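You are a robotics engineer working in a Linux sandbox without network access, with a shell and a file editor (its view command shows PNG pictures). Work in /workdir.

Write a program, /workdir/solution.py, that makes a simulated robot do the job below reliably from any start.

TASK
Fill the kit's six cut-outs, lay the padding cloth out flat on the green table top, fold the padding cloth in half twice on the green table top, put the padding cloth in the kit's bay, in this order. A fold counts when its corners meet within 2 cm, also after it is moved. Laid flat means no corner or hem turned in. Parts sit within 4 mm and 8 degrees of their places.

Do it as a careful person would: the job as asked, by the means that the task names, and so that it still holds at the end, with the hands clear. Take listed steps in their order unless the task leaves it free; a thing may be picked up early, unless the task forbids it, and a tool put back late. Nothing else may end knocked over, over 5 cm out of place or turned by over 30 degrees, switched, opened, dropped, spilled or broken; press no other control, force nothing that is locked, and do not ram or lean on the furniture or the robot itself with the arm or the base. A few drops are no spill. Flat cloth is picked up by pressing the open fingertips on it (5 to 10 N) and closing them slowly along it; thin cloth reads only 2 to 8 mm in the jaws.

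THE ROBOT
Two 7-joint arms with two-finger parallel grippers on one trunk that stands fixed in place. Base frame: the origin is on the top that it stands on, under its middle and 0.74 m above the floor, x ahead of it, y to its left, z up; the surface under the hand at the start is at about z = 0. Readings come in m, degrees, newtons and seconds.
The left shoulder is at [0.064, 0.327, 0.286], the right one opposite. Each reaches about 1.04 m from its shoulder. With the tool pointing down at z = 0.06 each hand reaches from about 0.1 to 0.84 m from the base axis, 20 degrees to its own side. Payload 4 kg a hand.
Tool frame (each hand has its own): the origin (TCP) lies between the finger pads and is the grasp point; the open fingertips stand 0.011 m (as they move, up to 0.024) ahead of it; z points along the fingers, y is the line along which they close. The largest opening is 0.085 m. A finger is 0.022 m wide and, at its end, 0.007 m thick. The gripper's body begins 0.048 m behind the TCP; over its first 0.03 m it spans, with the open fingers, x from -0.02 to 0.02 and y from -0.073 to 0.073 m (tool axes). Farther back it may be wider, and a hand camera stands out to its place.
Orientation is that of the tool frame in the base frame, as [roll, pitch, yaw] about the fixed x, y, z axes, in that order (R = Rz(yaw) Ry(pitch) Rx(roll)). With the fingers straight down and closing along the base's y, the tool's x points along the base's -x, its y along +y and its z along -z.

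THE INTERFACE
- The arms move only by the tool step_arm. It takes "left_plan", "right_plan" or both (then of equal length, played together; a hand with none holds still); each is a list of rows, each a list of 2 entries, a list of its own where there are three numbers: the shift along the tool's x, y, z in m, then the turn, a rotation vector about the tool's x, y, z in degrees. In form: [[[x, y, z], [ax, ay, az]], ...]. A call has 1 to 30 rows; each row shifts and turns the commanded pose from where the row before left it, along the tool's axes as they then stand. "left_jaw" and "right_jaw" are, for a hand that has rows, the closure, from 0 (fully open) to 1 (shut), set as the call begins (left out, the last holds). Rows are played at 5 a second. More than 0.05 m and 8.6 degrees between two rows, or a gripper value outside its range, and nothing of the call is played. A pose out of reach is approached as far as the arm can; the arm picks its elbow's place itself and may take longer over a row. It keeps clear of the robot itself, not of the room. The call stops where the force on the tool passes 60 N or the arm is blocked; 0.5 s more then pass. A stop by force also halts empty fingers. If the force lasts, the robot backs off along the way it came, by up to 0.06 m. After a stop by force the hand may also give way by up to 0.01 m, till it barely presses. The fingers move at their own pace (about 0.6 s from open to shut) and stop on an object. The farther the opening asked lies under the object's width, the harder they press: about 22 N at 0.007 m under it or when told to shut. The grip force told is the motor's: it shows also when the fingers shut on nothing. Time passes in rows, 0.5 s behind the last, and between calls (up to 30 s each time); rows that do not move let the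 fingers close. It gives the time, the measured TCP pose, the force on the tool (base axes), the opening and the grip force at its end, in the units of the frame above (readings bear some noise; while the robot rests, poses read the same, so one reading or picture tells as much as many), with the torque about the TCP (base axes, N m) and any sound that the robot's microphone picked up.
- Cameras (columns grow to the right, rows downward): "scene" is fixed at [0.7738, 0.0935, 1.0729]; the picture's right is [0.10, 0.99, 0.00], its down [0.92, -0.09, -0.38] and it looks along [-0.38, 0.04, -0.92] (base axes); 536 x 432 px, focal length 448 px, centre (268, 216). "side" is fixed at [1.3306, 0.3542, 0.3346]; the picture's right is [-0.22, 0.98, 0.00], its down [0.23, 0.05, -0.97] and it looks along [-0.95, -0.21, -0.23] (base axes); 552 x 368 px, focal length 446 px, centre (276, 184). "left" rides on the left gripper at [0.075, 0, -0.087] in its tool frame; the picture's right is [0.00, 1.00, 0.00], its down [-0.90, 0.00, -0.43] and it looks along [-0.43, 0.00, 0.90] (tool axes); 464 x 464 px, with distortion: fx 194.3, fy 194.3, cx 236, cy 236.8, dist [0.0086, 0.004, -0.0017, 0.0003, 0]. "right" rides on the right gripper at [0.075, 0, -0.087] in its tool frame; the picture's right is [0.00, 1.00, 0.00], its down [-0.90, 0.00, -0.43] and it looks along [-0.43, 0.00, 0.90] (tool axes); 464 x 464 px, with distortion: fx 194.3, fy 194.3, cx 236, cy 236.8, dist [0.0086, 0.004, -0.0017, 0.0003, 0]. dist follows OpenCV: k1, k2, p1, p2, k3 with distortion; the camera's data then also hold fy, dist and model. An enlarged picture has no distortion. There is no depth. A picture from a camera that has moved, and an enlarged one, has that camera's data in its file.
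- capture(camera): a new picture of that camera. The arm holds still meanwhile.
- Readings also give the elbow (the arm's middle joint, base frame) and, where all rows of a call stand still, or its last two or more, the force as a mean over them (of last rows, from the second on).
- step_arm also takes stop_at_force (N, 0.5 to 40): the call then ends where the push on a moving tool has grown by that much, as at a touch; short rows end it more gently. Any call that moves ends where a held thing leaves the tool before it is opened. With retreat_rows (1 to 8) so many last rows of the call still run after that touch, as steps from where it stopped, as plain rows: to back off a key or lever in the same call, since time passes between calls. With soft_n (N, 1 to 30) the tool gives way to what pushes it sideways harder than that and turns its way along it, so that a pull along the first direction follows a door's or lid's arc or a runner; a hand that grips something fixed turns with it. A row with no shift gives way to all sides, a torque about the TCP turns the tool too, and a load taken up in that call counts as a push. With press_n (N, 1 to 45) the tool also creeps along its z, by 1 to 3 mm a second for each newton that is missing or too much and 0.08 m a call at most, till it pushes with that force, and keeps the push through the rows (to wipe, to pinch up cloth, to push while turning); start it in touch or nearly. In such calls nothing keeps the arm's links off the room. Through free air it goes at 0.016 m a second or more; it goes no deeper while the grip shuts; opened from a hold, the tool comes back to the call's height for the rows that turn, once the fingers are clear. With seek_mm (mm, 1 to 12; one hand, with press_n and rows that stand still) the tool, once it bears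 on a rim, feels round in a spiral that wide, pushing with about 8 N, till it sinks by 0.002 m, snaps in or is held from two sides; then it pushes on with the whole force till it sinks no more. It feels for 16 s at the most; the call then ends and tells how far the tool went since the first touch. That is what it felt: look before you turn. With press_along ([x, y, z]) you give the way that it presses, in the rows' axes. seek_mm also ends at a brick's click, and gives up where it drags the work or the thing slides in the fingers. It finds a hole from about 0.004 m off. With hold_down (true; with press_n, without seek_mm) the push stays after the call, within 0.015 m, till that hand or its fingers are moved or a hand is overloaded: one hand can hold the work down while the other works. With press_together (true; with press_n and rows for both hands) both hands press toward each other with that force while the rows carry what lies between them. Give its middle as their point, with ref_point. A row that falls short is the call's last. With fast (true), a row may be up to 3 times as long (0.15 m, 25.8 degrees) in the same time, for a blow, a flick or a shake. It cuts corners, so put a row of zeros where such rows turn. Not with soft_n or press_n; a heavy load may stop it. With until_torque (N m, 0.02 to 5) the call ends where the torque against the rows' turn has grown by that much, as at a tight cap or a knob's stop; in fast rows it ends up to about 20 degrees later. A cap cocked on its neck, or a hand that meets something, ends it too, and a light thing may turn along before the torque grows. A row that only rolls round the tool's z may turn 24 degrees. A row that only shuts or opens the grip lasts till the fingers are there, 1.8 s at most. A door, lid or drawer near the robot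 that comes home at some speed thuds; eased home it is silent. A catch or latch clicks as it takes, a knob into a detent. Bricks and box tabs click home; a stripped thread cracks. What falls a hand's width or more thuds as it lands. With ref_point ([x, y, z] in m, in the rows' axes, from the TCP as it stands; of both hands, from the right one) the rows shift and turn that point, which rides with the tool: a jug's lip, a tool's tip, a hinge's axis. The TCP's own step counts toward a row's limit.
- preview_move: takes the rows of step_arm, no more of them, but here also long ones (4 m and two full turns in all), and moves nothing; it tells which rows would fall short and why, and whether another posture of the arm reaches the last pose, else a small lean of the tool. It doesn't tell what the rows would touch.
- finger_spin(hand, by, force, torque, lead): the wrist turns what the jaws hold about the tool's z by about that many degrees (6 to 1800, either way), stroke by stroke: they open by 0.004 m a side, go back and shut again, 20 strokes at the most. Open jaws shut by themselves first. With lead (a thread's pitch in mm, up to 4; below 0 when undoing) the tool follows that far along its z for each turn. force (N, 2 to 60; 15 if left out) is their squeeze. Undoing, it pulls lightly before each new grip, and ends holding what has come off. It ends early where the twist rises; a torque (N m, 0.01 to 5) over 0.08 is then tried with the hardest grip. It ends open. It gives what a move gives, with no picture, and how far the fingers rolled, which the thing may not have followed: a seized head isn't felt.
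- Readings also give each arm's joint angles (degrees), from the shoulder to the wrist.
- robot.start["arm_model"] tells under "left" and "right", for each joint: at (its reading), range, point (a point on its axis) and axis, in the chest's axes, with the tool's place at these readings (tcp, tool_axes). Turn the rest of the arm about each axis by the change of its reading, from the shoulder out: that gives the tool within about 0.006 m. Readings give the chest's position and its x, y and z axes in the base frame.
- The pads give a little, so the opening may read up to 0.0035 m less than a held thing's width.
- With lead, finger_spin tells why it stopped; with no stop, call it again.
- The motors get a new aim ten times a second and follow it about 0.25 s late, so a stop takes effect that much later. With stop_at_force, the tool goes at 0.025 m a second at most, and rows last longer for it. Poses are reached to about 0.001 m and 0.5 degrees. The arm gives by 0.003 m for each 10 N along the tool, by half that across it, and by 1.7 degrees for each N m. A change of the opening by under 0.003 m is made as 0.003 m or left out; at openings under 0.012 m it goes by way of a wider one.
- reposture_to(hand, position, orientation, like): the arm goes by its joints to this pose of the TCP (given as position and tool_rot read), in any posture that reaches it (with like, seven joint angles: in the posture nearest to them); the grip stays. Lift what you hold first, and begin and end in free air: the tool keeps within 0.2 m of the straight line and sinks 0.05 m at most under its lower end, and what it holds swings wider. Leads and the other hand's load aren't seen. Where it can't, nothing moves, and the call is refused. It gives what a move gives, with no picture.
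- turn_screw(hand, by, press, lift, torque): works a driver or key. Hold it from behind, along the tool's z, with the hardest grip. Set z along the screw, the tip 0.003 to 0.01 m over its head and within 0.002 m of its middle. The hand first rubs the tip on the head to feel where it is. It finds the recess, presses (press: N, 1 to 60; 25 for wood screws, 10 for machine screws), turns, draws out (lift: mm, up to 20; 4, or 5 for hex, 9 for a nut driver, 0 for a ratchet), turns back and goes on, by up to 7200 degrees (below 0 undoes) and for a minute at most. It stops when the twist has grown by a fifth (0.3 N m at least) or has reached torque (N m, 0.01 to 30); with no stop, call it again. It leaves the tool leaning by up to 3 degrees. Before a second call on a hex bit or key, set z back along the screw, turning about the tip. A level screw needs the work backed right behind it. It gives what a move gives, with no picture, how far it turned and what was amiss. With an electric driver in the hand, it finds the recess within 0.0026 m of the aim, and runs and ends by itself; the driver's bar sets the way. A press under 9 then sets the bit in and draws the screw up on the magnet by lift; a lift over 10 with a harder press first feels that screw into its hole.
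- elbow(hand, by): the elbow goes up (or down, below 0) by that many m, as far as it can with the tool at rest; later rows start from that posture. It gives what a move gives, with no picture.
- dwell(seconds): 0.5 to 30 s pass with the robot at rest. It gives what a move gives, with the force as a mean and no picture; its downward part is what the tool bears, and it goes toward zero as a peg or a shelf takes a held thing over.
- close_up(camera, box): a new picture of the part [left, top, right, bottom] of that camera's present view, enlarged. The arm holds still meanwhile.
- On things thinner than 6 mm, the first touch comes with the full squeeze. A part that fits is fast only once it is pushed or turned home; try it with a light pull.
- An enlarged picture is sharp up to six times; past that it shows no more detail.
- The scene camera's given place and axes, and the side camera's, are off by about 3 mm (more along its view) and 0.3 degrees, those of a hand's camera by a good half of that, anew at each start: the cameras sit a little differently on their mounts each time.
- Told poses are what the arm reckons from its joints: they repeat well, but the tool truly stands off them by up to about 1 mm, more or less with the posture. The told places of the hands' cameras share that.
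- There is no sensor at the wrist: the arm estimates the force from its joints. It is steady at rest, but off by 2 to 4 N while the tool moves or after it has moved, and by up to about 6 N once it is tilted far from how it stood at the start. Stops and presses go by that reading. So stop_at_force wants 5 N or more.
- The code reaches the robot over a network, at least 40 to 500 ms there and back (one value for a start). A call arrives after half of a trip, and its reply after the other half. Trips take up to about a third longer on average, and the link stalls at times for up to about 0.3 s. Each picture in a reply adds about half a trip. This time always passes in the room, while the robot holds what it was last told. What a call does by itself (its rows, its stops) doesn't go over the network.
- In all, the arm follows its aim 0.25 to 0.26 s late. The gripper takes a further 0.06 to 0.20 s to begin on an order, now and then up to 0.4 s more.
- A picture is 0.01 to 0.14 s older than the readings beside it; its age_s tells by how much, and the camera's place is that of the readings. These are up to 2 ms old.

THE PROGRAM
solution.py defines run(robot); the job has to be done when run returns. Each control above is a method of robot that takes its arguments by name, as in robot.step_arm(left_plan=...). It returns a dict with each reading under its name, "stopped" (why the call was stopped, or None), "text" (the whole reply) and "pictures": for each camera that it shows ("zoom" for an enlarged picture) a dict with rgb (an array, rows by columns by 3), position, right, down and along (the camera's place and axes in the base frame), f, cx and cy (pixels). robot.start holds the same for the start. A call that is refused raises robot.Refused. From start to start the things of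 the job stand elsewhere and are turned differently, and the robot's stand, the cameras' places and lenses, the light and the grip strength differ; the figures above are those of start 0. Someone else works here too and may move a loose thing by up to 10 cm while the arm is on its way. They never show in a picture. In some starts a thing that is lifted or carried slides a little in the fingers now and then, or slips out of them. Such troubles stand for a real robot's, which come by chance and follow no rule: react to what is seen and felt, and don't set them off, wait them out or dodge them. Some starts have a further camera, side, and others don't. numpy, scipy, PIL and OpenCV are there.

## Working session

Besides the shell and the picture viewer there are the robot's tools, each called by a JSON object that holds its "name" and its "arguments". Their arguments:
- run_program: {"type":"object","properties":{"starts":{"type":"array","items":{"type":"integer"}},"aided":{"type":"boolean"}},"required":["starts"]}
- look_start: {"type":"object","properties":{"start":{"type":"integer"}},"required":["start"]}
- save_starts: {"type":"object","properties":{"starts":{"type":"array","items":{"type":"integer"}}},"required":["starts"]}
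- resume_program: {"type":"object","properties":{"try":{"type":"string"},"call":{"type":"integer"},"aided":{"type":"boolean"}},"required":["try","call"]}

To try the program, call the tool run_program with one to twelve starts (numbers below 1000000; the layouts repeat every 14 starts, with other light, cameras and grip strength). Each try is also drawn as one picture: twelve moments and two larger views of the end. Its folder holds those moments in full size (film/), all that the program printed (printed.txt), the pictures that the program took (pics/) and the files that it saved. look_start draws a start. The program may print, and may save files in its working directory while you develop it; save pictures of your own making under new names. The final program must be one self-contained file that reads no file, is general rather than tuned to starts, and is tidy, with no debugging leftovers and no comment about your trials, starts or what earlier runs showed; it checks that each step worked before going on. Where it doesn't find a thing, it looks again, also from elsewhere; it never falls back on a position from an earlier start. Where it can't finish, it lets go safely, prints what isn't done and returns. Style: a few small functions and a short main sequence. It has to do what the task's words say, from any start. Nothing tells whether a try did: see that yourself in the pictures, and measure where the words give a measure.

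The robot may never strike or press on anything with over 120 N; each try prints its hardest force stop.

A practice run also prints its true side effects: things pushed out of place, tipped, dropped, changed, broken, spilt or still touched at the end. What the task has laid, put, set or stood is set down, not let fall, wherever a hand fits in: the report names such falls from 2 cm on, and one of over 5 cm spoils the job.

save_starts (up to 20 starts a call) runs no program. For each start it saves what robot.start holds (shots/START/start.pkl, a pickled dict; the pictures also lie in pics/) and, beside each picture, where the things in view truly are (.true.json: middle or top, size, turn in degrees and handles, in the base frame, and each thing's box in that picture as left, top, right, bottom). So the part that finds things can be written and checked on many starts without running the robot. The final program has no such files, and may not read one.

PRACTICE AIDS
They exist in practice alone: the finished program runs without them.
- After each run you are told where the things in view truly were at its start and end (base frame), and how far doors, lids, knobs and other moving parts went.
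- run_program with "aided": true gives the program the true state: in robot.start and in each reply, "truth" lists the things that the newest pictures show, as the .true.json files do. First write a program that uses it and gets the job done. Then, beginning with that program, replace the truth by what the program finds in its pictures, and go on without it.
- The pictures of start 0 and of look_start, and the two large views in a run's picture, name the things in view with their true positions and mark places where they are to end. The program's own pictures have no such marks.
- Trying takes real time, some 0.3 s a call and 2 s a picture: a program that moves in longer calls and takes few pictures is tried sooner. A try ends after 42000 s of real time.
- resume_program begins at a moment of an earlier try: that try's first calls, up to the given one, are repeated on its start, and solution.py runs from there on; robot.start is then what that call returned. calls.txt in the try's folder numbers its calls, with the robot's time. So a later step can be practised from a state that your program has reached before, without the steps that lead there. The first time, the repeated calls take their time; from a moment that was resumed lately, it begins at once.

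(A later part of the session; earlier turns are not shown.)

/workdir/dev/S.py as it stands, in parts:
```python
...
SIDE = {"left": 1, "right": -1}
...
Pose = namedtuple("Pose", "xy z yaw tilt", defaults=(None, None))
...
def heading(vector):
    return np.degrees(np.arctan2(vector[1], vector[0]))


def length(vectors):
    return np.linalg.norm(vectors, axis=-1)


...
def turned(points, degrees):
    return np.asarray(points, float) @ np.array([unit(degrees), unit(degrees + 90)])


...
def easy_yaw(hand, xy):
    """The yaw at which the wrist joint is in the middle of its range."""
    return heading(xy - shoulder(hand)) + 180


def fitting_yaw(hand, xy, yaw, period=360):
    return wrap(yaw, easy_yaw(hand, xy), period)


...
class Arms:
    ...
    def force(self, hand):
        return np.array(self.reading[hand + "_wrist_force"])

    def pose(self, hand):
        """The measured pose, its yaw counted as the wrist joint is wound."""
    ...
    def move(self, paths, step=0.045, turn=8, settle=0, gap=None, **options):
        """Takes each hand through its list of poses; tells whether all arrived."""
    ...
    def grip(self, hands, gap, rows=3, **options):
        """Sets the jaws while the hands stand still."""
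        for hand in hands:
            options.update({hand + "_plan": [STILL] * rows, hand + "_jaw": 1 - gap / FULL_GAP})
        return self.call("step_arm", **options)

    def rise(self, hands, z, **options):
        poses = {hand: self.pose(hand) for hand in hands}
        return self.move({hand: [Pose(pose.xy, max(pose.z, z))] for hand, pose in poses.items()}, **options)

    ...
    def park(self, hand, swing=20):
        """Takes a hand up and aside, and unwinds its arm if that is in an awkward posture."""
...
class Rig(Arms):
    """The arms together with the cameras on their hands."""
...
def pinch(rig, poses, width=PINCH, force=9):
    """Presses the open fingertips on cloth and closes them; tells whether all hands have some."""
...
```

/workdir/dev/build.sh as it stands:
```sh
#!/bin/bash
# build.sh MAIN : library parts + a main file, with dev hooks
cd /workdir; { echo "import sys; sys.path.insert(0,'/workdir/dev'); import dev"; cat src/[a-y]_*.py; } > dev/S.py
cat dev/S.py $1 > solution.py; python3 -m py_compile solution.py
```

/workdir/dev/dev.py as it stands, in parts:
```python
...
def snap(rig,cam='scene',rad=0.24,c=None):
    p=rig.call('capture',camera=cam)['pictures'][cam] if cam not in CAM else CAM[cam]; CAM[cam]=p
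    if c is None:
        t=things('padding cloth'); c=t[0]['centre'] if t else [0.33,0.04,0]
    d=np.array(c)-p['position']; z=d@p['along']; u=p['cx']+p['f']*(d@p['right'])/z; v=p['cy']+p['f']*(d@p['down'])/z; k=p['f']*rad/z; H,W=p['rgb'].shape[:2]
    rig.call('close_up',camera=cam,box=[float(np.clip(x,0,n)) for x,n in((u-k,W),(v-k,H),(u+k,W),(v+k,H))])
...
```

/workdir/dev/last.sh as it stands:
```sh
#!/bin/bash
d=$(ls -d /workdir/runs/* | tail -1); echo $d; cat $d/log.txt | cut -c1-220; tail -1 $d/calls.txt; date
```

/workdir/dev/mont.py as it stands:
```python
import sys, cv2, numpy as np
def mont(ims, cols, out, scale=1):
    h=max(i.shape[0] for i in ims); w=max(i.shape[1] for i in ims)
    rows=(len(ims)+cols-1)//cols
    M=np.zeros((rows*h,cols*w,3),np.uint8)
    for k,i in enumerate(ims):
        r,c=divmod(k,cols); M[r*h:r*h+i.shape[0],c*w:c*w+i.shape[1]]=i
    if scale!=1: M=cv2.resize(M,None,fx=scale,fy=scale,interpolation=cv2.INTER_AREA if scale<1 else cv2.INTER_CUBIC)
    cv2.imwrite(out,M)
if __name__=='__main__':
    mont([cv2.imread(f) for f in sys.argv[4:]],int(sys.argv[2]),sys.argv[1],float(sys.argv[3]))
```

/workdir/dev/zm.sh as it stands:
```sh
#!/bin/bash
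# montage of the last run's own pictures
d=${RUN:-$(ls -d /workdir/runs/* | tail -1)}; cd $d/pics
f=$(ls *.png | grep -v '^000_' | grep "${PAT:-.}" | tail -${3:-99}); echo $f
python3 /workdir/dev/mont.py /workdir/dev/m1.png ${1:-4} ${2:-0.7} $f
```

View /workdir/dev/m1.png

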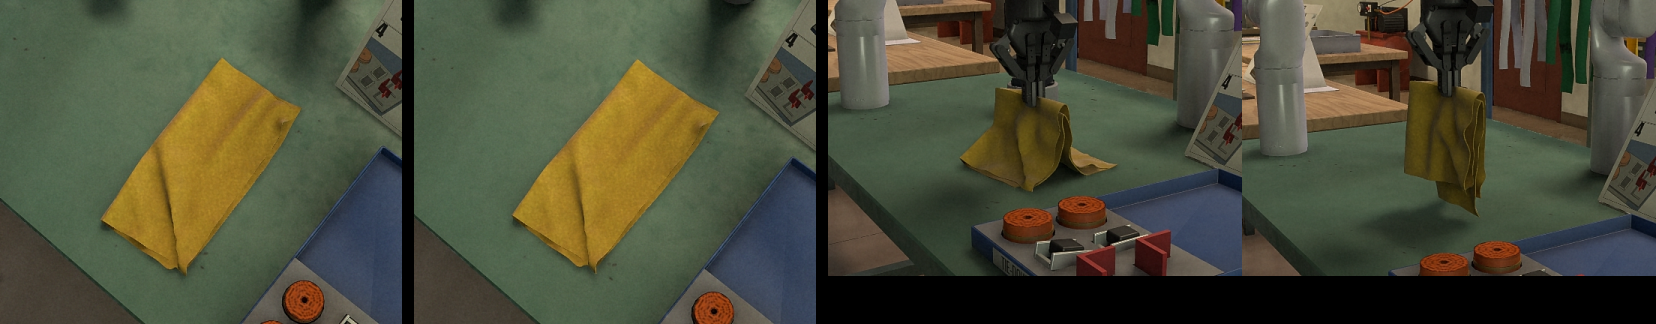

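```bash
cd /workdir && cat > dev/x6.py <<'E'

def nrm(v): return v/length(v)
def stretch(rig,pts,moves,F=3,yaw=None):
    P={h:Pose(pts[h],0.09,yaw[h] if yaw else easy_yaw(h,pts[h])) for h in pts}
    rig.move({h:[P[h]._replace(z=max(0.09,rig.pose(h).z)),P[h]._replace(z=0.05)] for h in P},gap=0.0); rig.move({h:[P[h]._replace(z=0.027)] for h in P},step=0.008)
    rig.grip(P,0,rows=4,press_n=F); dev.cl('pressed')
    rig.move({h:[Pose(pts[h]+moves[h],rig.pose(h).z)] for h in P},step=0.005,press_n=F); dev.log([rig.force(h) for h in P]); dev.cl('slid')
    rig.rise(P,0.09); dev.cl('risen')
def fold(rig,hands,centre,n,length_=0.15):
    e=turned(n,90); off={h:e*0.085*SIDE[h]*np.sign(e[1])*(len(hands)-1) for h in hands}
    Y={h:fitting_yaw(h,centre+off[h],heading(e),180) for h in hands}
    if len(hands)==2: Y={h:fitting_yaw(h,centre+off[h],heading(-off[h])) for h in hands}
    def at(d,z): return {h:Pose(centre+off[h]+n*d,z,Y[h]) for h in hands}
    def path(L,**k): S=[at(*x) for x in L]; return rig.move({h:[s[h] for s in S] for h in hands},**k)
    pinch(rig,at(0,0),width=0.046); dev.cl('pinched')
    path([(0,0.12)],step=0.02); path([(-0.1,0.19)],step=0.02,settle=4); dev.cl('hang'); dev.snap(rig,'side',0.2)
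    path([(-0.07,0.15),(-0.02,0.11),(0.03,0.06),(0.07,0.032),(0.1,0.03)],step=0.015); dev.cl('laid')
    rig.grip(hands,0.03); dev.cl('opened'); rig.rise(hands,0.1,step=0.02); dev.cl('risen')
    for h in hands: rig.park(h)
    dev.snap(rig,rad=0.2); dev.snap(rig,'side',0.2)
def run(robot):
    rig=Rig(robot); rig.park('left'); rig.park('right'); dev.snap(rig); C=dev.cl('start')[:,:2]
    d=nrm(C[1]-C[3])
    stretch(rig,{'left':C[3]+0.035*d,'right':C[1]-0.035*d},{'left':-0.02*d,'right':0.02*d})
    rig.park('left'); rig.park('right'); dev.snap(rig); C=dev.cl('squared')[:,:2]
    fold(rig,['left','right'],C.mean(0),nrm(C[0]+C[1]-C[2]-C[3])*-1)
    C=dev.cl('fold1')[:,:2]; e=nrm(C[0]+C[3]-C[1]-C[2]); n=turned(e,90)
    fold(rig,['left'],C.mean(0)+n*0.068,-e)
E
dev/build.sh dev/x6.py
```

```text
(no output)
```

{"name": "resume_program", "arguments": {"try": "026_start0", "call": 186, "aided": true}}

```text
start 0: the program ran to its end; ended at 562 s after 55 calls; force stops 0; side effects: none; picture: runs/049_start0/film.png
truly, at the start (base frame, m): lashing coil middle [0.396, -0.081, 0.013], turned -134.0 degrees; small cam buckle middle [0.424, 0.202, 0.01], turned -72.0 degrees; edge guard middle [0.487, 0.149, 0.018], turned -156.0 degrees; lashing coil middle [0.497, -0.009, 0.013], turned 40.0 degrees; small cam buckle middle [0.368, 0.095, 0.01], turned 47.0 degrees; edge guard middle [0.283, 0.094, 0.018], turned -145.0 degrees; padding cloth middle [0.198, -0.143, 0.019], its own corners [[0.172, -0.244, 0.007], [0.242, -0.173, 0.002], [0.282, -0.114, 0.001], [0.143, -0.093, 0.002]], 21% lying open; green table top top [0.276, 0.163, 0.0], turned 45.0 degrees; kit's bay top [0.54, 0.365, 0.004], turned 45.0 degrees; leaflet middle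 [0.362, 0.521, 0.133], turned 42.0 degrees; kit tray middle [0.594, 0.311, 0.012], turned 45.0 degrees
truly, at the end (base frame, m): lashing coil middle [0.598, 0.214, 0.029], turned -129.0 degrees; small cam buckle middle [0.649, 0.265, 0.026], turned 45.0 degrees; edge guard middle [0.697, 0.313, 0.034], turned 45.0 degrees; lashing coil middle [0.646, 0.165, 0.029], turned 40.0 degrees; small cam buckle middle [0.699, 0.216, 0.03], turned 45.0 degrees; edge guard middle [0.745, 0.266, 0.034], turned 45.0 degrees; padding cloth middle [0.311, -0.022, 0.007], its own corners [[0.307, 0.092, 0.007], [0.315, 0.054, 0.005], [0.295, 0.069, 0.001], [0.294, 0.052, 0.004]], 26% lying open; green table top top [0.276, 0.163, 0.0], turned 45.0 degrees; kit's bay top [0.54, 0.365, 0.004], turned 45.0 degrees; leaflet middle [0.362, 0.521, 0.133], turned 42.0 degrees; kit tray middle [0.594, 0.311, 0.012], turned 45.0 degrees
```

```bash
cd /workdir && dev/last.sh; PAT=zoom dev/zm.sh 4 0.75 8
```

```text
/workdir/runs/049_start0
  428 reposture left [128.1 -49.1 92.6 58.3 52.8 108.1 -11.4]
  441   # start (403 -34 4) (397 -337 1) (113 -362 1) (115 -69 23) open 0.92 top 0.023 sides [303 285 294 290] diag [438 390]
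  452   # pressed (403 -34 4) (397 -337 1) (113 -362 1) (115 -70 24) open 0.92 top 0.024 sides [303 285 293 291] diag [438 389]
  454 [[0.7 0.  2.4] [-1.1 -0.4  3.7]]
  454   # slid (404 -46 4) (405 -343 1) (113 -358 1) (104 -63 26) open 0.97 top 0.026 sides [297 292 296 301] diag [426 412]
  456   # risen (400 -43 5) (403 -338 1) (111 -356 1) (112 -74 86) open 0.93 top 0.086 sides [295 293 294 300] diag [425 402]
  460    short left 0.6234 [0.5526 0.5049 0.36  ] 180 at [  0.3079  -0.0663   0.3093 121.1002   0.1889  -0.1196] [42.5 24.2 -23.8 77.5 9.6 80.4 -7.2]
  460 reposture left [42.5 24.2 -23.8 77.5 9.6 80.4 -7.2]
  471   # squared (385 -30 6) (395 -328 1) (100 -344 1) (92 -49 22) open 0.94 top 0.022 sides [298 295 296 295] diag [425 412]
  481    short left 0.08322 [0.2411 0.0951 0.07  ] -41.56 at [  0.2332   0.1069   0.152  -41.2432   2.6601  -3.7922] [22.1 17.3 -36.7 123.8 13.6 47.6 153.6]
  481    short right 0.08484 [ 0.3684 -0.0176  0.07  ] 138.4 at [  0.3703  -0.027    0.1543 139.4003   0.282    0.0217] [24.4 30.1 -28.5 101.2 17.2 53.2 -100.7]
  491   pinched [[left 0.002 22 0.0256] [right 0.0023 21.6 0.0267]]
  491   # pinched (367 -26 5) (376 -324 1) (129 -353 1) (104 -56 22) open 0.83 top 0.025 sides [298 248 299 265] diag [404 383]
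  497   # hang (347 -35 24) (336 -317 33) (331 -334 37) (313 -52 27) open 0.09 top 0.183 sides [283 17 283 38] diag [300 267]
  504   # laid (275 -36 6) (275 -332 1) (272 -351 1) (244 -69 1) open 0.47 top 0.026 sides [296 19 283 45] diag [315 265]
  506   # opened (276 -35 5) (275 -332 1) (273 -351 1) (244 -69 1) open 0.49 top 0.026 sides [296 19 284 46] diag [315 265]
  507   # risen (276 -35 5) (275 -332 1) (273 -351 1) (244 -69 1) open 0.49 top 0.026 sides [296 19 284 46] diag [315 265]
  509    short left 0.06951 [ 0.2206 -0.1055  0.3   ] None at [  0.206   -0.0652   0.2453 -41.5001   0.0086  -0.1412] [40.6 24.2 -41.5 94.4 17.1 68.1 135.4]
  510    short left 0.677 [0.5526 0.5049 0.36  ] 180 at [  0.2058  -0.065    0.2449 -41.5001   0.0086  -0.1412] [40.6 24.2 -41.5 94.5 17.1 68 135.4]
  510 reposture left [40.6 24.2 -41.5 94.5 17.1 68 135.4]
  524   # fold1 (276 -35 5) (275 -332 1) (273 -351 1) (244 -69 1) open 0.49 top 0.026 sides [296 19 284 46] diag [315 265]
  538   pinched [[left 0.004 21.4 0.0263]]
  538   # pinched (272 -53 9) (272 -322 1) (271 -340 1) (240 -79 1) open 0.44 top 0.033 sides [269 18 263 42] diag [287 245]
  543   # hang (276 -79 24) (258 -111 29) (250 -120 17) (247 -113 42) open 0.08 top 0.182 sides [37 17 26 48] diag [49 17]
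  549   # laid (282 -152 9) (261 -185 5) (257 -160 1) (245 -170 4) open 0.26 top 0.033 sides [39 25 16 41] diag [27 21]
  552   # opened (282 -152 7) (261 -185 5) (257 -160 1) (245 -171 4) open 0.26 top 0.03 sides [39 25 17 42] diag [27 21]
  553   # risen (282 -152 7) (261 -185 5) (257 -160 1) (245 -171 4) open 0.26 top 0.03 sides [39 25 17 42] diag [27 21]
241 561.1 s close_up
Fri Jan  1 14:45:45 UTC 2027
233_zoom.png 245_zoom.png 257_zoom.png 267_zoom.png 268_zoom.png 277_zoom.png 284_zoom.png 285_zoom.png
```

View /workdir/dev/m1.png

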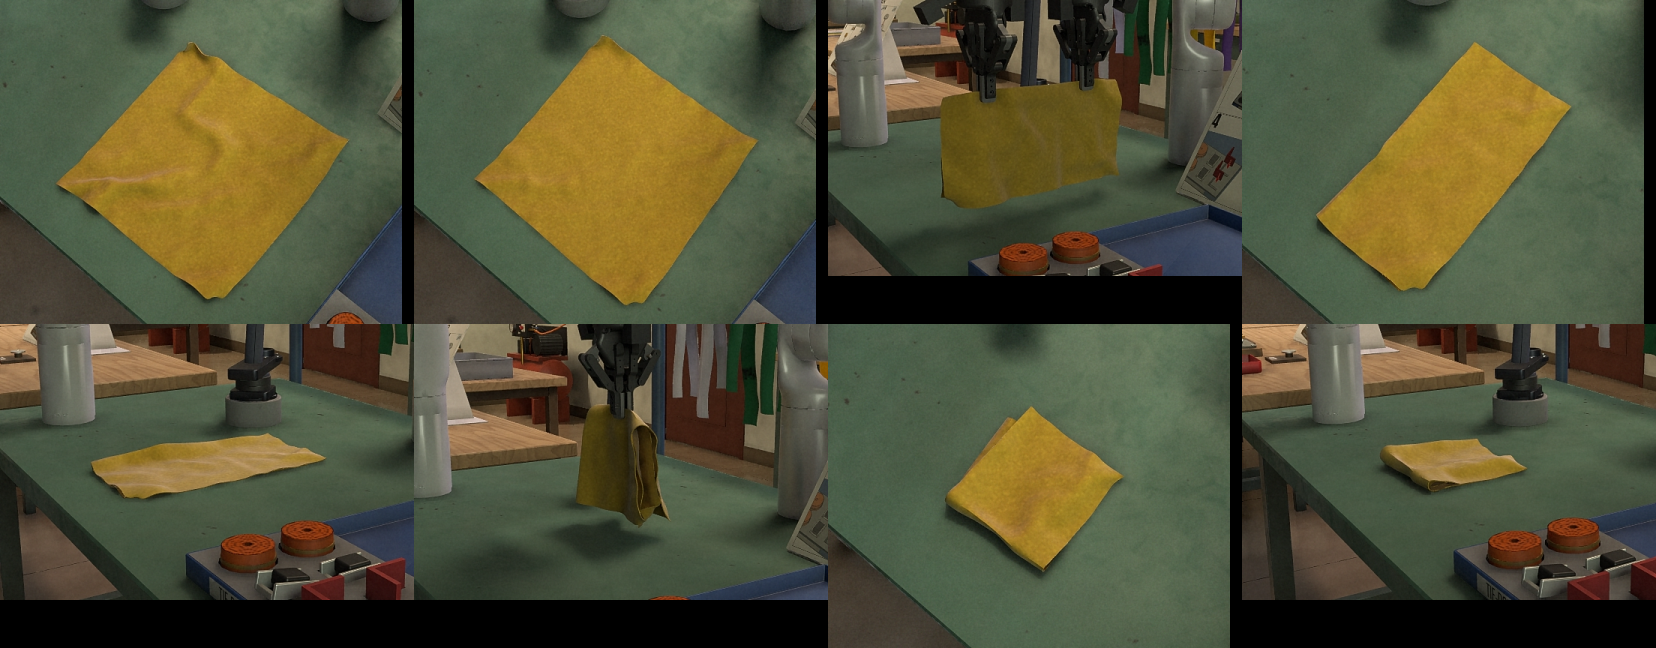

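```bash
cd /workdir && ls && wc -l src/*.py dev/*.py && cat src/a_core.py
```

```text
__pycache__
dev
pics
runs
shots
solution.py
src
start0
   197 src/a_core.py
   164 src/b_eyes.py
   158 src/c_kit.py
   185 src/d_fill.py
    24 src/e_cloth.py
   729 dev/S.py
    23 dev/aided_parts.py
    53 dev/cl.py
    57 dev/dev.py
   126 dev/lib.py
    11 dev/mont.py
    10 dev/t1.py
    15 dev/t2.py
    19 dev/t3.py
    10 dev/t4.py
    18 dev/t5.py
    29 dev/t6.py
    16 dev/t7.py
    19 dev/t8.py
    17 dev/t9.py
    41 dev/x1.py
    11 dev/x2.py
    18 dev/x3.py
    21 dev/x4.py
    14 dev/x5.py
    28 dev/x6.py
  2013 total
"""Fill the kit's cut-outs, spread the padding cloth, fold it twice and put it in the bay."""
import itertools
from collections import namedtuple

import cv2
import numpy as np
from scipy.optimize import least_squares
from scipy.spatial.transform import Rotation

SIDE = {"left": 1, "right": -1}
FULL_GAP = 0.085
STILL = [[0, 0, 0], [0, 0, 0]]

# A hand's pose: TCP place, yaw (the camera is on the side yaw + 180, the jaws close along
# yaw + 90) and tilt (the way the wrist leans, in degrees; None leans only as reach needs).
Pose = namedtuple("Pose", "xy z yaw tilt", defaults=(None, None))


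class Failed(Exception):
    """A step of the job could not be done."""


# ---------------------------------------------------------------- geometry

def unit(degrees):
    return np.array([np.cos(np.radians(degrees)), np.sin(np.radians(degrees))])


def heading(vector):
    return np.degrees(np.arctan2(vector[1], vector[0]))


def length(vectors):
    return np.linalg.norm(vectors, axis=-1)


def wrap(angle, centre=0, period=360):
    return (angle - centre + period / 2) % period - period / 2 + centre


def turned(points, degrees):
    return np.asarray(points, float) @ np.array([unit(degrees), unit(degrees + 90)])


def raised(points, z):
    points = np.asarray(points, float)
    return np.concatenate([points, np.full(points.shape[:-1] + (1,), z)], -1)


def tool_rotation(yaw, tilt=(0, 0)):
    upright = Rotation.from_euler("xyz", [180, 0, 180 + yaw], degrees=True)
    return Rotation.from_rotvec([-tilt[1], tilt[0], 0], degrees=True) * upright


def shoulder(hand):
    return np.array([0.064, 0.327 * SIDE[hand]])


def reach(hand, xy):
    return length(xy - shoulder(hand))


def easy_yaw(hand, xy):
    """The yaw at which the wrist joint is in the middle of its range."""
    return heading(xy - shoulder(hand)) + 180


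def fitting_yaw(hand, xy, yaw, period=360):
    return wrap(yaw, easy_yaw(hand, xy), period)


def needed_tilt(hand, xy, z):
    """The smallest lean of the tool with which the arm gets to a point."""
    upper, fore, tool = 0.421, 0.315, 0.31
    for lean in sorted(range(-50, 51), key=abs):
        out = reach(hand, xy) - tool * np.sin(np.radians(lean))
        up = z + tool * np.cos(np.radians(lean)) - 0.286
        span = np.hypot(out, up)
        if 0.262 < span < 0.715:
            opening = np.arccos((upper ** 2 + span ** 2 - fore ** 2) / (2 * upper * span))
            lift = np.degrees(np.arctan2(out, up) - opening)
            bend = np.degrees(np.arccos((span ** 2 - upper ** 2 - fore ** 2) / (2 * upper * fore)))
            if lift > 8 and 180 - lift - bend - lean < 110:
                break
    return lean * unit(easy_yaw(hand, xy))


def tip_ahead(gap):
    """How far the fingertips stand ahead of the TCP at an opening."""
    return np.interp(gap, [0, 0.02, 0.043, 0.055, 0.07, 0.085],
                     [0.0235, 0.0233, 0.022, 0.02, 0.0165, 0.0105])


# ---------------------------------------------------------------- arms

class Arms:
    """Moves the hands through poses and keeps the latest readings."""

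    def __init__(self, robot):
        self.robot = robot
        self.reading = robot.start

    def call(self, control, **arguments):
        reply = getattr(self.robot, control)(**arguments)
        if "left_position" in reply:
            self.reading = reply
        dev.called(self, control, reply)  #dev
        return reply

    def gap(self, hand):
        return self.reading[hand + "_finger_gap"]

    def force(self, hand):
        return np.array(self.reading[hand + "_wrist_force"])

    def pose(self, hand):
        """The measured pose, its yaw counted as the wrist joint is wound."""
        x, y, z = self.reading[hand + "_position"]
        rotation = Rotation.from_euler("xyz", self.reading[hand + "_tool_rot"], degrees=True)
        spin = (rotation * tool_rotation(0).inv()).as_quat()
        wound = easy_yaw(hand, (x, y)) - SIDE[hand] * self.reading[hand + "_joint angles"][6]
        yaw = wrap(np.degrees(2 * np.arctan2(spin[2], spin[3])), wound)
        lean = (rotation * tool_rotation(yaw).inv()).as_rotvec(degrees=True)
        return Pose(np.array([x, y]), z, yaw, np.array([lean[1], -lean[0]]))

    def rows(self, paths, step, turn):
        """Rows that take the hands through their lists of poses together."""
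        now = {hand: np.hstack(self.pose(hand)) for hand in paths}
        plans = {hand + "_plan": [] for hand in paths}
        for poses in zip(*paths.values()):
            goals = {hand: np.hstack([xy, z, now[hand][3] if yaw is None else yaw,
                                      needed_tilt(hand, xy, z) if tilt is None else tilt])
                     for hand, (xy, z, yaw, tilt) in zip(paths, poses)}
            changes = np.array([goals[hand] - now[hand] for hand in paths])
            count = 1 + int(max(length(changes[:, :3]).max() / step, length(changes[:, 3:]).max() / turn))
            for hand, change in zip(paths, changes):
                rotations = [tool_rotation(state[3], state[4:])
                             for state in np.linspace(now[hand], goals[hand], count + 1)]
                plans[hand + "_plan"] += [[a.inv().apply(change[:3] / count).tolist(),
                                           (a.inv() * b).as_rotvec(degrees=True).tolist()]
                                          for a, b in zip(rotations, rotations[1:])]
            now = goals
        return plans

    def move(self, paths, step=0.045, turn=8, settle=0, gap=None, **options):
        """Takes each hand through its list of poses; tells whether all arrived."""
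        plans = {name: plan + [STILL] * settle for name, plan in self.rows(paths, step, turn).items()}
        if gap is not None:
            options.update({hand + "_jaw": 1 - gap / FULL_GAP for hand in paths})
        for first in range(0, max(map(len, plans.values())), 30):
            part = {name: plan[first:first + 30] for name, plan in plans.items()}
            if self.call("step_arm", **part, **options)["stopped"]:
                return False
        dev.short(self, paths)  #dev
        return all(length(np.hstack(self.pose(hand))[:3] - np.hstack(path[-1][:2])) < 0.014
                   for hand, path in paths.items())

    def go(self, hand, *path, **options):
        return self.move({hand: path}, **options)

    def can(self, paths):
        """Whether the hands would get through their poses."""
        reply = self.call("preview_move", **self.rows(paths, 0.3, 60))
        dev.log("preview", reply["text"][:150])  #dev
        return not any("fall short" in key for key in reply)

    def grip(self, hands, gap, rows=3, **options):
        """Sets the jaws while the hands stand still."""
        for hand in hands:
            options.update({hand + "_plan": [STILL] * rows, hand + "_jaw": 1 - gap / FULL_GAP})
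        return self.call("step_arm", **options)

    def rise(self, hands, z, **options):
        poses = {hand: self.pose(hand) for hand in hands}
        return self.move({hand: [Pose(pose.xy, max(pose.z, z))] for hand, pose in poses.items()}, **options)

    def travel(self, hand, goal, *rest, **options):
        """Goes to a pose on an arc round the shoulder, which a straight line may pass too near."""
        here = self.pose(hand)
        ends = [(easy_yaw(hand, xy), reach(hand, xy), z, here.yaw if yaw is None else yaw)
                for xy, z, yaw, _ in (here, goal)]
        arc = np.linspace(*ends, 2 + int(abs(ends[1][0] - ends[0][0]) / 25))[1:-1]
        path = [Pose(shoulder(hand) - max(out, 0.29) * unit(angle), z, yaw) for angle, out, z, yaw in arc]
        return self.go(hand, *path, goal, *rest, **options)

    def park(self, hand, swing=20):
        """Takes a hand up and aside, and unwinds its arm if that is in an awkward posture."""
        spot, pose = shoulder(hand) + 0.52 * unit(SIDE[hand] * swing), self.pose(hand)
        outside = shoulder(hand) - max(reach(hand, pose.xy), 0.46) * unit(easy_yaw(hand, pose.xy))
        if length(pose.xy - spot) > 0.01:
            self.go(hand, Pose(pose.xy, max(pose.z, 0.13)), Pose(outside, max(pose.z, 0.3)))
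            self.travel(hand, Pose(spot, 0.36, 180))
        joints = self.reading[hand + "_joint angles"]
        if joints[1] < 3 or abs(joints[2]) > 50 or length(self.pose(hand).xy - spot) > 0.02:
            dev.log("reposture", hand, joints)  #dev
            self.call("reposture_to", hand=hand, position=[*spot.tolist(), 0.36],
                      orientation=[180, 0, 0], like=[-swing, 30, 0, 90, 0, 70, swing])
```

```bash
cd /workdir && cat src/b_eyes.py src/e_cloth.py dev/build.sh dev/dev.py dev/x6.py dev/x2.py
```

```text
# ---------------------------------------------------------------- pictures

class Picture:
    """A camera picture with its place in the room; colours are relative to the table's green."""

    def __init__(self, data, green=1.0):
        self.rgb = (np.asarray(data["rgb"], np.float32) + 2) / np.float32(green)
        self.position = np.array(data["position"])
        self.axes = np.array([data["right"], data["down"], data["along"]]).T
        self.focal = np.array([data["f"], data.get("fy") or data["f"]])
        self.centre = np.array([data["cx"], data["cy"]])
        self.dist = data.get("dist")

    def pixels(self, points):
        seen = (np.asarray(points, float) - self.position) @ self.axes
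        flat = seen[..., :2] / np.maximum(seen[..., 2:], 1e-3)
        if self.dist is not None:
            k1, k2, p1, p2, k3 = self.dist
            x, y = np.clip(flat[..., 0], -3, 3), np.clip(flat[..., 1], -3, 3)
            r = x * x + y * y
            scale = 1 + r * (k1 + r * (k2 + r * k3))
            flat = np.stack([x * scale + 2 * p1 * x * y + p2 * (r + 2 * x * x),
                             y * scale + 2 * p2 * x * y + p1 * (r + 2 * y * y)], -1)
        return self.centre + self.focal * flat

    def colours(self, points, blur=0.8):
        """The log colours at a grid of points; NaN where the picture does not show them."""
        uv = np.clip(self.pixels(points), -9, 9999).astype(np.float32)
        image = np.log(cv2.GaussianBlur(self.rgb, (0, 0), blur))
        return cv2.remap(image, uv[..., 0], uv[..., 1], cv2.INTER_LINEAR, borderValue=[np.nan] * 3)


class Plan:
    """A picture redrawn as seen from above, on a level plane; rows run along y, columns along x."""

    def __init__(self, picture, centre, half, cell, z=0.0):
        self.cell, self.z = cell, z
        steps = np.arange(-round(half / cell), round(half / cell) + 1) * cell
        self.xy = np.asarray(centre) + np.dstack(np.meshgrid(steps, steps))
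        red, green, blue = np.moveaxis(picture.colours(raised(self.xy, z)), -1, 0)
        self.seen = np.isfinite(green)
        self.light, self.red, self.blue = green, red - green, blue - green

    def mask(self, colour):
        red, blue = self.red, self.blue
        return {"green": (abs(red) < 0.16) & (abs(blue) < 0.2),
                "orange": (red > 0.78) & (blue < -0.3),
                "red": (red > 0.7) & (blue > -0.3),
                "yellow": (red > 0.25) & (red < 0.78) & (blue < -0.22),
                "grey": (red > 0.1) & (red < 0.5) & (abs(blue - 0.15) < 0.2) & (self.light > -0.5),
                "blue": (blue > 0.35) & (red < 0.25)}[colour]

    def disc(self, radius):
        size = 2 * round(radius / self.cell) + 1
        return cv2.getStructuringElement(cv2.MORPH_ELLIPSE, (size, size))

    def grown(self, mask, by):
        return cv2.dilate(mask.astype(np.uint8), self.disc(by)) > 0

    def blobs(self, mask, bridge):
        """The mask's connected patches, largest first, with gaps up to bridge closed."""
        closed = cv2.morphologyEx(mask.astype(np.uint8), cv2.MORPH_CLOSE, self.disc(bridge / 2))
        _, labels, stats, _ = cv2.connectedComponentsWithStats(closed)
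        return [labels == 1 + i for i in np.argsort(-stats[1:, 4])[:40]]

    def matches(self, feature, shapes, yaws, margin=0.002):
        """Yields the score, place and yaw of each match of some (polygon, value) pairs, best first."""
        radius = max(length(shape).max() for shape, _ in shapes)
        size = int(np.ceil((radius + margin) / self.cell))
        feature = np.nan_to_num(feature.astype(np.float32))
        feature += np.float32(0.01) * (np.indices(feature.shape).sum(0) % 2)
        best, best_yaw = -1, 0
        for yaw in yaws:
            drawing = np.zeros((2 * size + 1,) * 2, np.float32)
            for shape, value in shapes:
                corners = np.round((turned(shape, yaw) / self.cell + size) * 16).astype(np.int32)
                cv2.fillPoly(drawing, [corners], value, shift=4)
            scores = cv2.matchTemplate(feature, cv2.GaussianBlur(drawing, (0, 0), 1), cv2.TM_CCOEFF_NORMED)
            best, best_yaw = np.maximum(best, scores), np.where(scores > best, yaw, best_yaw)
        places = self.xy[size:-size, size:-size]
        while True:
            cell = np.unravel_index(best.argmax(), best.shape)
            yield best[cell], places[cell], best_yaw[cell]
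            best[length(places - places[cell]) < 1.5 * radius] = -1

    def within(self, polygon):
        corners = np.round((polygon - self.xy[0, 0]) / self.cell).astype(np.int32)
        return cv2.fillPoly(np.zeros(self.seen.shape, np.uint8), [corners], 1) > 0


class Rig(Arms):
    """The arms together with the cameras on their hands."""

    def __init__(self, robot):
        super().__init__(robot)
        self.green = {}
        self.bias = {hand: np.zeros(2) for hand in SIDE}

    def picture(self, hand, point=None, radius=None):
        """A hand camera's whole view, or an enlargement of what lies round a point."""
        pose = self.pose(hand)
        rotation = tool_rotation(pose.yaw, pose.tilt)
        if point is None:
            data = self.call("capture", camera=hand)["pictures"][hand]
        else:
            x, y, z = rotation.inv().apply(point - raised(pose.xy, pose.z)) - (0.075, 0, -0.087)
            scale = 194.3 / max(0.903 * z - 0.43 * x, 0.05)
            middle = np.clip((236, 236.8) + scale * np.array([y, -0.903 * x - 0.43 * z]), 20, 444)
            frame = np.clip([*middle - scale * radius, *middle + scale * radius], 0, 464)
            data = self.call("close_up", camera=hand, box=frame.tolist())["pictures"]["zoom"]
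        picture = Picture(data, self.green.get(hand, 1.0))
        picture.position -= raised(turned(self.bias[hand], pose.yaw), 0)
        return picture

    def look(self, hand, point, yaw, radius, above=0.072, step=0.045):
        """Brings a hand's camera over a point and takes an enlarged picture of it."""
        there = Pose(point[:2] + 0.055 * unit(yaw), point[2] + above, yaw)
        if length(np.hstack(self.pose(hand))[:4] - np.hstack(there[:3])) > 0.002:
            self.travel(hand, there, step=step, settle=1)
        return self.picture(hand, point, radius)

    def balance(self, hand):
        """Learns how a camera sees the table's green; tells whether that is known."""
        if hand not in self.green:
            rgb = cv2.GaussianBlur(self.picture(hand).rgb, (0, 0), 1.5).reshape(-1, 3)
            green = (rgb[:, 0] < 0.9 * rgb[:, 1]) & (rgb[:, 2] < rgb[:, 1]) & (rgb[:, 1] > 25)
            if green.mean() > 0.03:
                self.green[hand] = np.median(rgb[green], 0)
        return hand in self.green


def edge_samples(polygon, spacing=0.002):
    """Points along a counter-clockwise polygon's sides, and the outward normals there."""
    points, normals = [], []
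    for start, end in zip(polygon, np.roll(polygon, -1, 0)):
        count = max(round(length(end - start) / spacing) - 1, 1)
        points += list(np.linspace(start, end, count + 2)[1:-1])
        normals += [unit(heading(end - start) - 90)] * count
    return np.array(points), np.array(normals)


def fit_edges(picture, edges, xy, yaw, top, foot, faint):
    """Shifts and turns an upright shape onto its outline; also tells the share of it that fits."""
    for span in (0.004, 0.0022, 0.0022):
        arms, normals = turned(edges[0], yaw), turned(edges[1], yaw)
        facing = np.sum((picture.position[:2] - xy - arms) * normals, 1) > 0
        offsets = np.arange(span, -span, -0.0001)
        grid = np.concatenate([(xy + arms)[:, None] + offsets[:, None] * normals[:, None],
                               np.where(facing, foot, top)[:, None, None] + 0 * offsets[:, None]], 2)
        colours = np.nan_to_num(picture.colours(grid, blur=1.3))
        change = length(colours[:, 6:] - colours[:, :-6])
        peaks = (change[:, 1:-1] >= change[:, :-2]) & (change[:, 1:-1] > change[:, 2:])
        peaks &= change[:, 1:-1] > np.maximum(faint * change.max(1, keepdims=True), 0.09)
        found, out = peaks.any(1), offsets[4 + peaks.argmax(1)]
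        lever = arms[:, 0] * normals[:, 1] - arms[:, 1] * normals[:, 0]
        moves = np.c_[normals, lever / 0.03, np.ones(len(out))]
        model = np.vstack([moves[found], np.diag([0.01, 0.01, 0.3, 1])])
        wanted = np.r_[out[found], 0, 0, 0, 0] * 1000
        shift = least_squares(lambda p: model @ p - wanted, np.zeros(4),
                              loss="cauchy", f_scale=span * 120).x / 1000
        xy, yaw = xy + shift[:2], yaw + np.degrees(shift[2] / 0.03)
    return xy, yaw, np.mean(found & (abs(moves @ shift - out) < 0.0007))


# ---------------------------------------------------------------- handling cloth

CLOTH, PINCH = 0.3, 0.042


def pinch(rig, poses, width=PINCH, force=9):
    """Presses the open fingertips on cloth and closes them; tells whether all hands have some."""
    rig.move({hand: [pose._replace(z=max(rig.pose(hand).z, 0.09)), pose._replace(z=0.07)]
              for hand, pose in poses.items()}, gap=width)
    rig.move({hand: [pose._replace(z=0.027)] for hand, pose in poses.items()}, step=0.015)
    rig.grip(poses, width, rows=5, press_n=force)
    rig.grip(poses, 0.005, rows=2, press_n=force)
    rig.move({hand: [rig.pose(hand)._replace(z=rig.pose(hand).z + 0.0022)] for hand in poses})
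    rig.grip(poses, 0, rows=1)
    dev.log("  pinched", [(h, rig.gap(h), rig.reading[h + "_grasp_force"], rig.pose(h).z) for h in poses])  #dev
    return all(rig.gap(hand) > 0.001 for hand in poses)


def hem_pose(hand, point, outward, width=PINCH):
    """A pinch square to a hem, with one finger on the table just outside it."""
    xy = point + outward * (0.004 - width / 2)
    return Pose(xy, 0, fitting_yaw(hand, xy, heading(outward) + 90, 180))
#!/bin/bash
# build.sh MAIN : library parts + a main file, with dev hooks
cd /workdir; { echo "import sys; sys.path.insert(0,'/workdir/dev'); import dev"; cat src/[a-y]_*.py; } > dev/S.py
cat dev/S.py $1 > solution.py; python3 -m py_compile solution.py
import numpy as np, pickle, time, cv2
truth=None; T0=time.time(); arms=None; N=[0]; last=None
np.set_printoptions(precision=4,suppress=True,linewidth=200)
def fmt(a):
    if isinstance(a,(float,np.floating)): return '%.4g'%a
    if isinstance(a,(tuple,list)): return '['+' '.join(map(fmt,a))+']'
    if isinstance(a,dict): return '{'+' '.join(f'{k}:{fmt(v)}' for k,v in a.items())+'}'
    return str(a)
def log(*a):
    with open('log.txt','a') as f: print('%5.0f'%(arms.reading['time'] if arms else 0),*map(fmt,a),file=f)
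def called(a,control,reply):
    global truth,arms,last
    arms=a; N[0]+=1
    if 'truth' in reply: truth=reply['truth']
    if control in('close_up','capture'): last=list(reply['pictures'].values())[0]
    if reply['stopped'] and 'as was asked' not in reply['stopped']: log('   stopped:',reply['stopped'][:130])
def things(name): return [t for t in truth or [] if t['name']==name]
def keep(tag,**k):
    r={x:v for x,v in arms.reading.items() if x not in('pictures','text','truth')}
    with open('data.pkl','ab') as f: pickle.dump(dict(tag=tag,pic=last,truth=truth,reading=r,**k),f)
def load(d):
    L=[]
    with open(d+'/data.pkl','rb') as f:
        while True:
            try: L.append(pickle.load(f))
            except EOFError: return L
def save(name,rgb): cv2.imwrite(name,np.clip(rgb,0,255).astype(np.uint8)[...,::-1] if rgb.ndim==3 else np.clip(rgb,0,255).astype(np.uint8))
def short(a,paths):
    for h,p in paths.items():
        q=a.pose(h); e=np.linalg.norm(np.hstack(q)[:3]-np.hstack(p[-1][:2]))
        if e>0.0135: log('   short',h,e,np.hstack(p[-1][:2]),p[-1].yaw,'at',np.hstack(q),a.reading[h+'_joint angles'])
PARTS=('lashing coil','small cam buckle','edge guard')
def nearest(xy):
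    L=[t for t in truth or [] if t['name'] in PARTS]
    if not L: return None
    t=min(L,key=lambda t:np.linalg.norm(np.array(t['centre'][:2])-xy)); return t['centre'],t['yaw'],t['tilt']
def inhand(rig,h):
    p=rig.pose(h); t=nearest(p.xy)
    if t is None: return None
    d=np.array(t[0][:2])-p.xy; y=np.radians(p.yaw); return np.round(1000*np.array([d@[np.cos(y),np.sin(y)],d@[-np.sin(y),np.cos(y)],p.z-t[0][2]]),1),t[2]
def cloth():
    t=things('padding cloth'); return np.array(t[0]['own_corners']) if t else None
YAW=[45]
def cl(tag=''):
    t=things('padding cloth')
    if not t: log('  #',tag,'not in view'); return None
    t=t[0]; C=np.array(t['own_corners']); y=np.radians(YAW[0]); U=np.c_[C[:,:2]@[np.cos(y),np.sin(y)],C[:,:2]@[-np.sin(y),np.cos(y)],C[:,2]]
    d=lambda i,j:int(round(1000*np.linalg.norm(C[i]-C[j])))
    log('  #',tag,' '.join('(%d %d %d)'%tuple(np.round(p*1000)) for p in U),'open',t['lies_open'],'top',t['top_z'],'sides',[d(i,(i+1)%4) for i in range(4)],'diag',[d(0,2),d(1,3)]); return C
def snap(rig,cam='scene',rad=0.24,c=None):
    p=rig.call('capture',camera=cam)['pictures'][cam] if cam not in CAM else CAM[cam]; CAM[cam]=p
    if c is None:
        t=things('padding cloth'); c=t[0]['centre'] if t else [0.33,0.04,0]
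    d=np.array(c)-p['position']; z=d@p['along']; u=p['cx']+p['f']*(d@p['right'])/z; v=p['cy']+p['f']*(d@p['down'])/z; k=p['f']*rad/z; H,W=p['rgb'].shape[:2]
    rig.call('close_up',camera=cam,box=[float(np.clip(x,0,n)) for x,n in((u-k,W),(v-k,H),(u+k,W),(v+k,H))])
CAM={}
def uv(u,v): y=np.radians(YAW[0]); return u*np.array([np.cos(y),np.sin(y)])+v*np.array([-np.sin(y),np.cos(y)])

def nrm(v): return v/length(v)
def stretch(rig,pts,moves,F=3,yaw=None):
    P={h:Pose(pts[h],0.09,yaw[h] if yaw else easy_yaw(h,pts[h])) for h in pts}
    rig.move({h:[P[h]._replace(z=max(0.09,rig.pose(h).z)),P[h]._replace(z=0.05)] for h in P},gap=0.0); rig.move({h:[P[h]._replace(z=0.027)] for h in P},step=0.008)
    rig.grip(P,0,rows=4,press_n=F); dev.cl('pressed')
    rig.move({h:[Pose(pts[h]+moves[h],rig.pose(h).z)] for h in P},step=0.005,press_n=F); dev.log([rig.force(h) for h in P]); dev.cl('slid')
    rig.rise(P,0.09); dev.cl('risen')
def fold(rig,hands,centre,n,length_=0.15):
    e=turned(n,90); off={h:e*0.085*SIDE[h]*np.sign(e[1])*(len(hands)-1) for h in hands}
    Y={h:fitting_yaw(h,centre+off[h],heading(e),180) for h in hands}
    if len(hands)==2: Y={h:fitting_yaw(h,centre+off[h],heading(-off[h])) for h in hands}
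    def at(d,z): return {h:Pose(centre+off[h]+n*d,z,Y[h]) for h in hands}
    def path(L,**k): S=[at(*x) for x in L]; return rig.move({h:[s[h] for s in S] for h in hands},**k)
    pinch(rig,at(0,0),width=0.046); dev.cl('pinched')
    path([(0,0.12)],step=0.02); path([(-0.1,0.19)],step=0.02,settle=4); dev.cl('hang'); dev.snap(rig,'side',0.2)
    path([(-0.07,0.15),(-0.02,0.11),(0.03,0.06),(0.07,0.032),(0.1,0.03)],step=0.015); dev.cl('laid')
    rig.grip(hands,0.03); dev.cl('opened'); rig.rise(hands,0.1,step=0.02); dev.cl('risen')
    for h in hands: rig.park(h)
    dev.snap(rig,rad=0.2); dev.snap(rig,'side',0.2)
def run(robot):
    rig=Rig(robot); rig.park('left'); rig.park('right'); dev.snap(rig); C=dev.cl('start')[:,:2]
    d=nrm(C[1]-C[3])
    stretch(rig,{'left':C[3]+0.035*d,'right':C[1]-0.035*d},{'left':-0.02*d,'right':0.02*d})
    rig.park('left'); rig.park('right'); dev.snap(rig); C=dev.cl('squared')[:,:2]
    fold(rig,['left','right'],C.mean(0),nrm(C[0]+C[1]-C[2]-C[3])*-1)
    C=dev.cl('fold1')[:,:2]; e=nrm(C[0]+C[3]-C[1]-C[2]); n=turned(e,90)
    fold(rig,['left'],C.mean(0)+n*0.068,-e)

def run(robot):
    rig=Rig(robot); rig.park('right'); rig.park('left')
    try:
        tray=find_tray(rig); calibrate(rig,tray)
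        for kind in KINDS:
            for rows in (ROWS,ROWS[::-1]):
                dev.log('FILL',kind.name,rows[0]); tray=fill(rig,tray,kind,rows)
        rig.park('left'); dev.log('DONE calls',dev.N)
    except Failed as e: dev.log('FAILED',e)
    dev.log('real',dev.time.time()-dev.T0)
```

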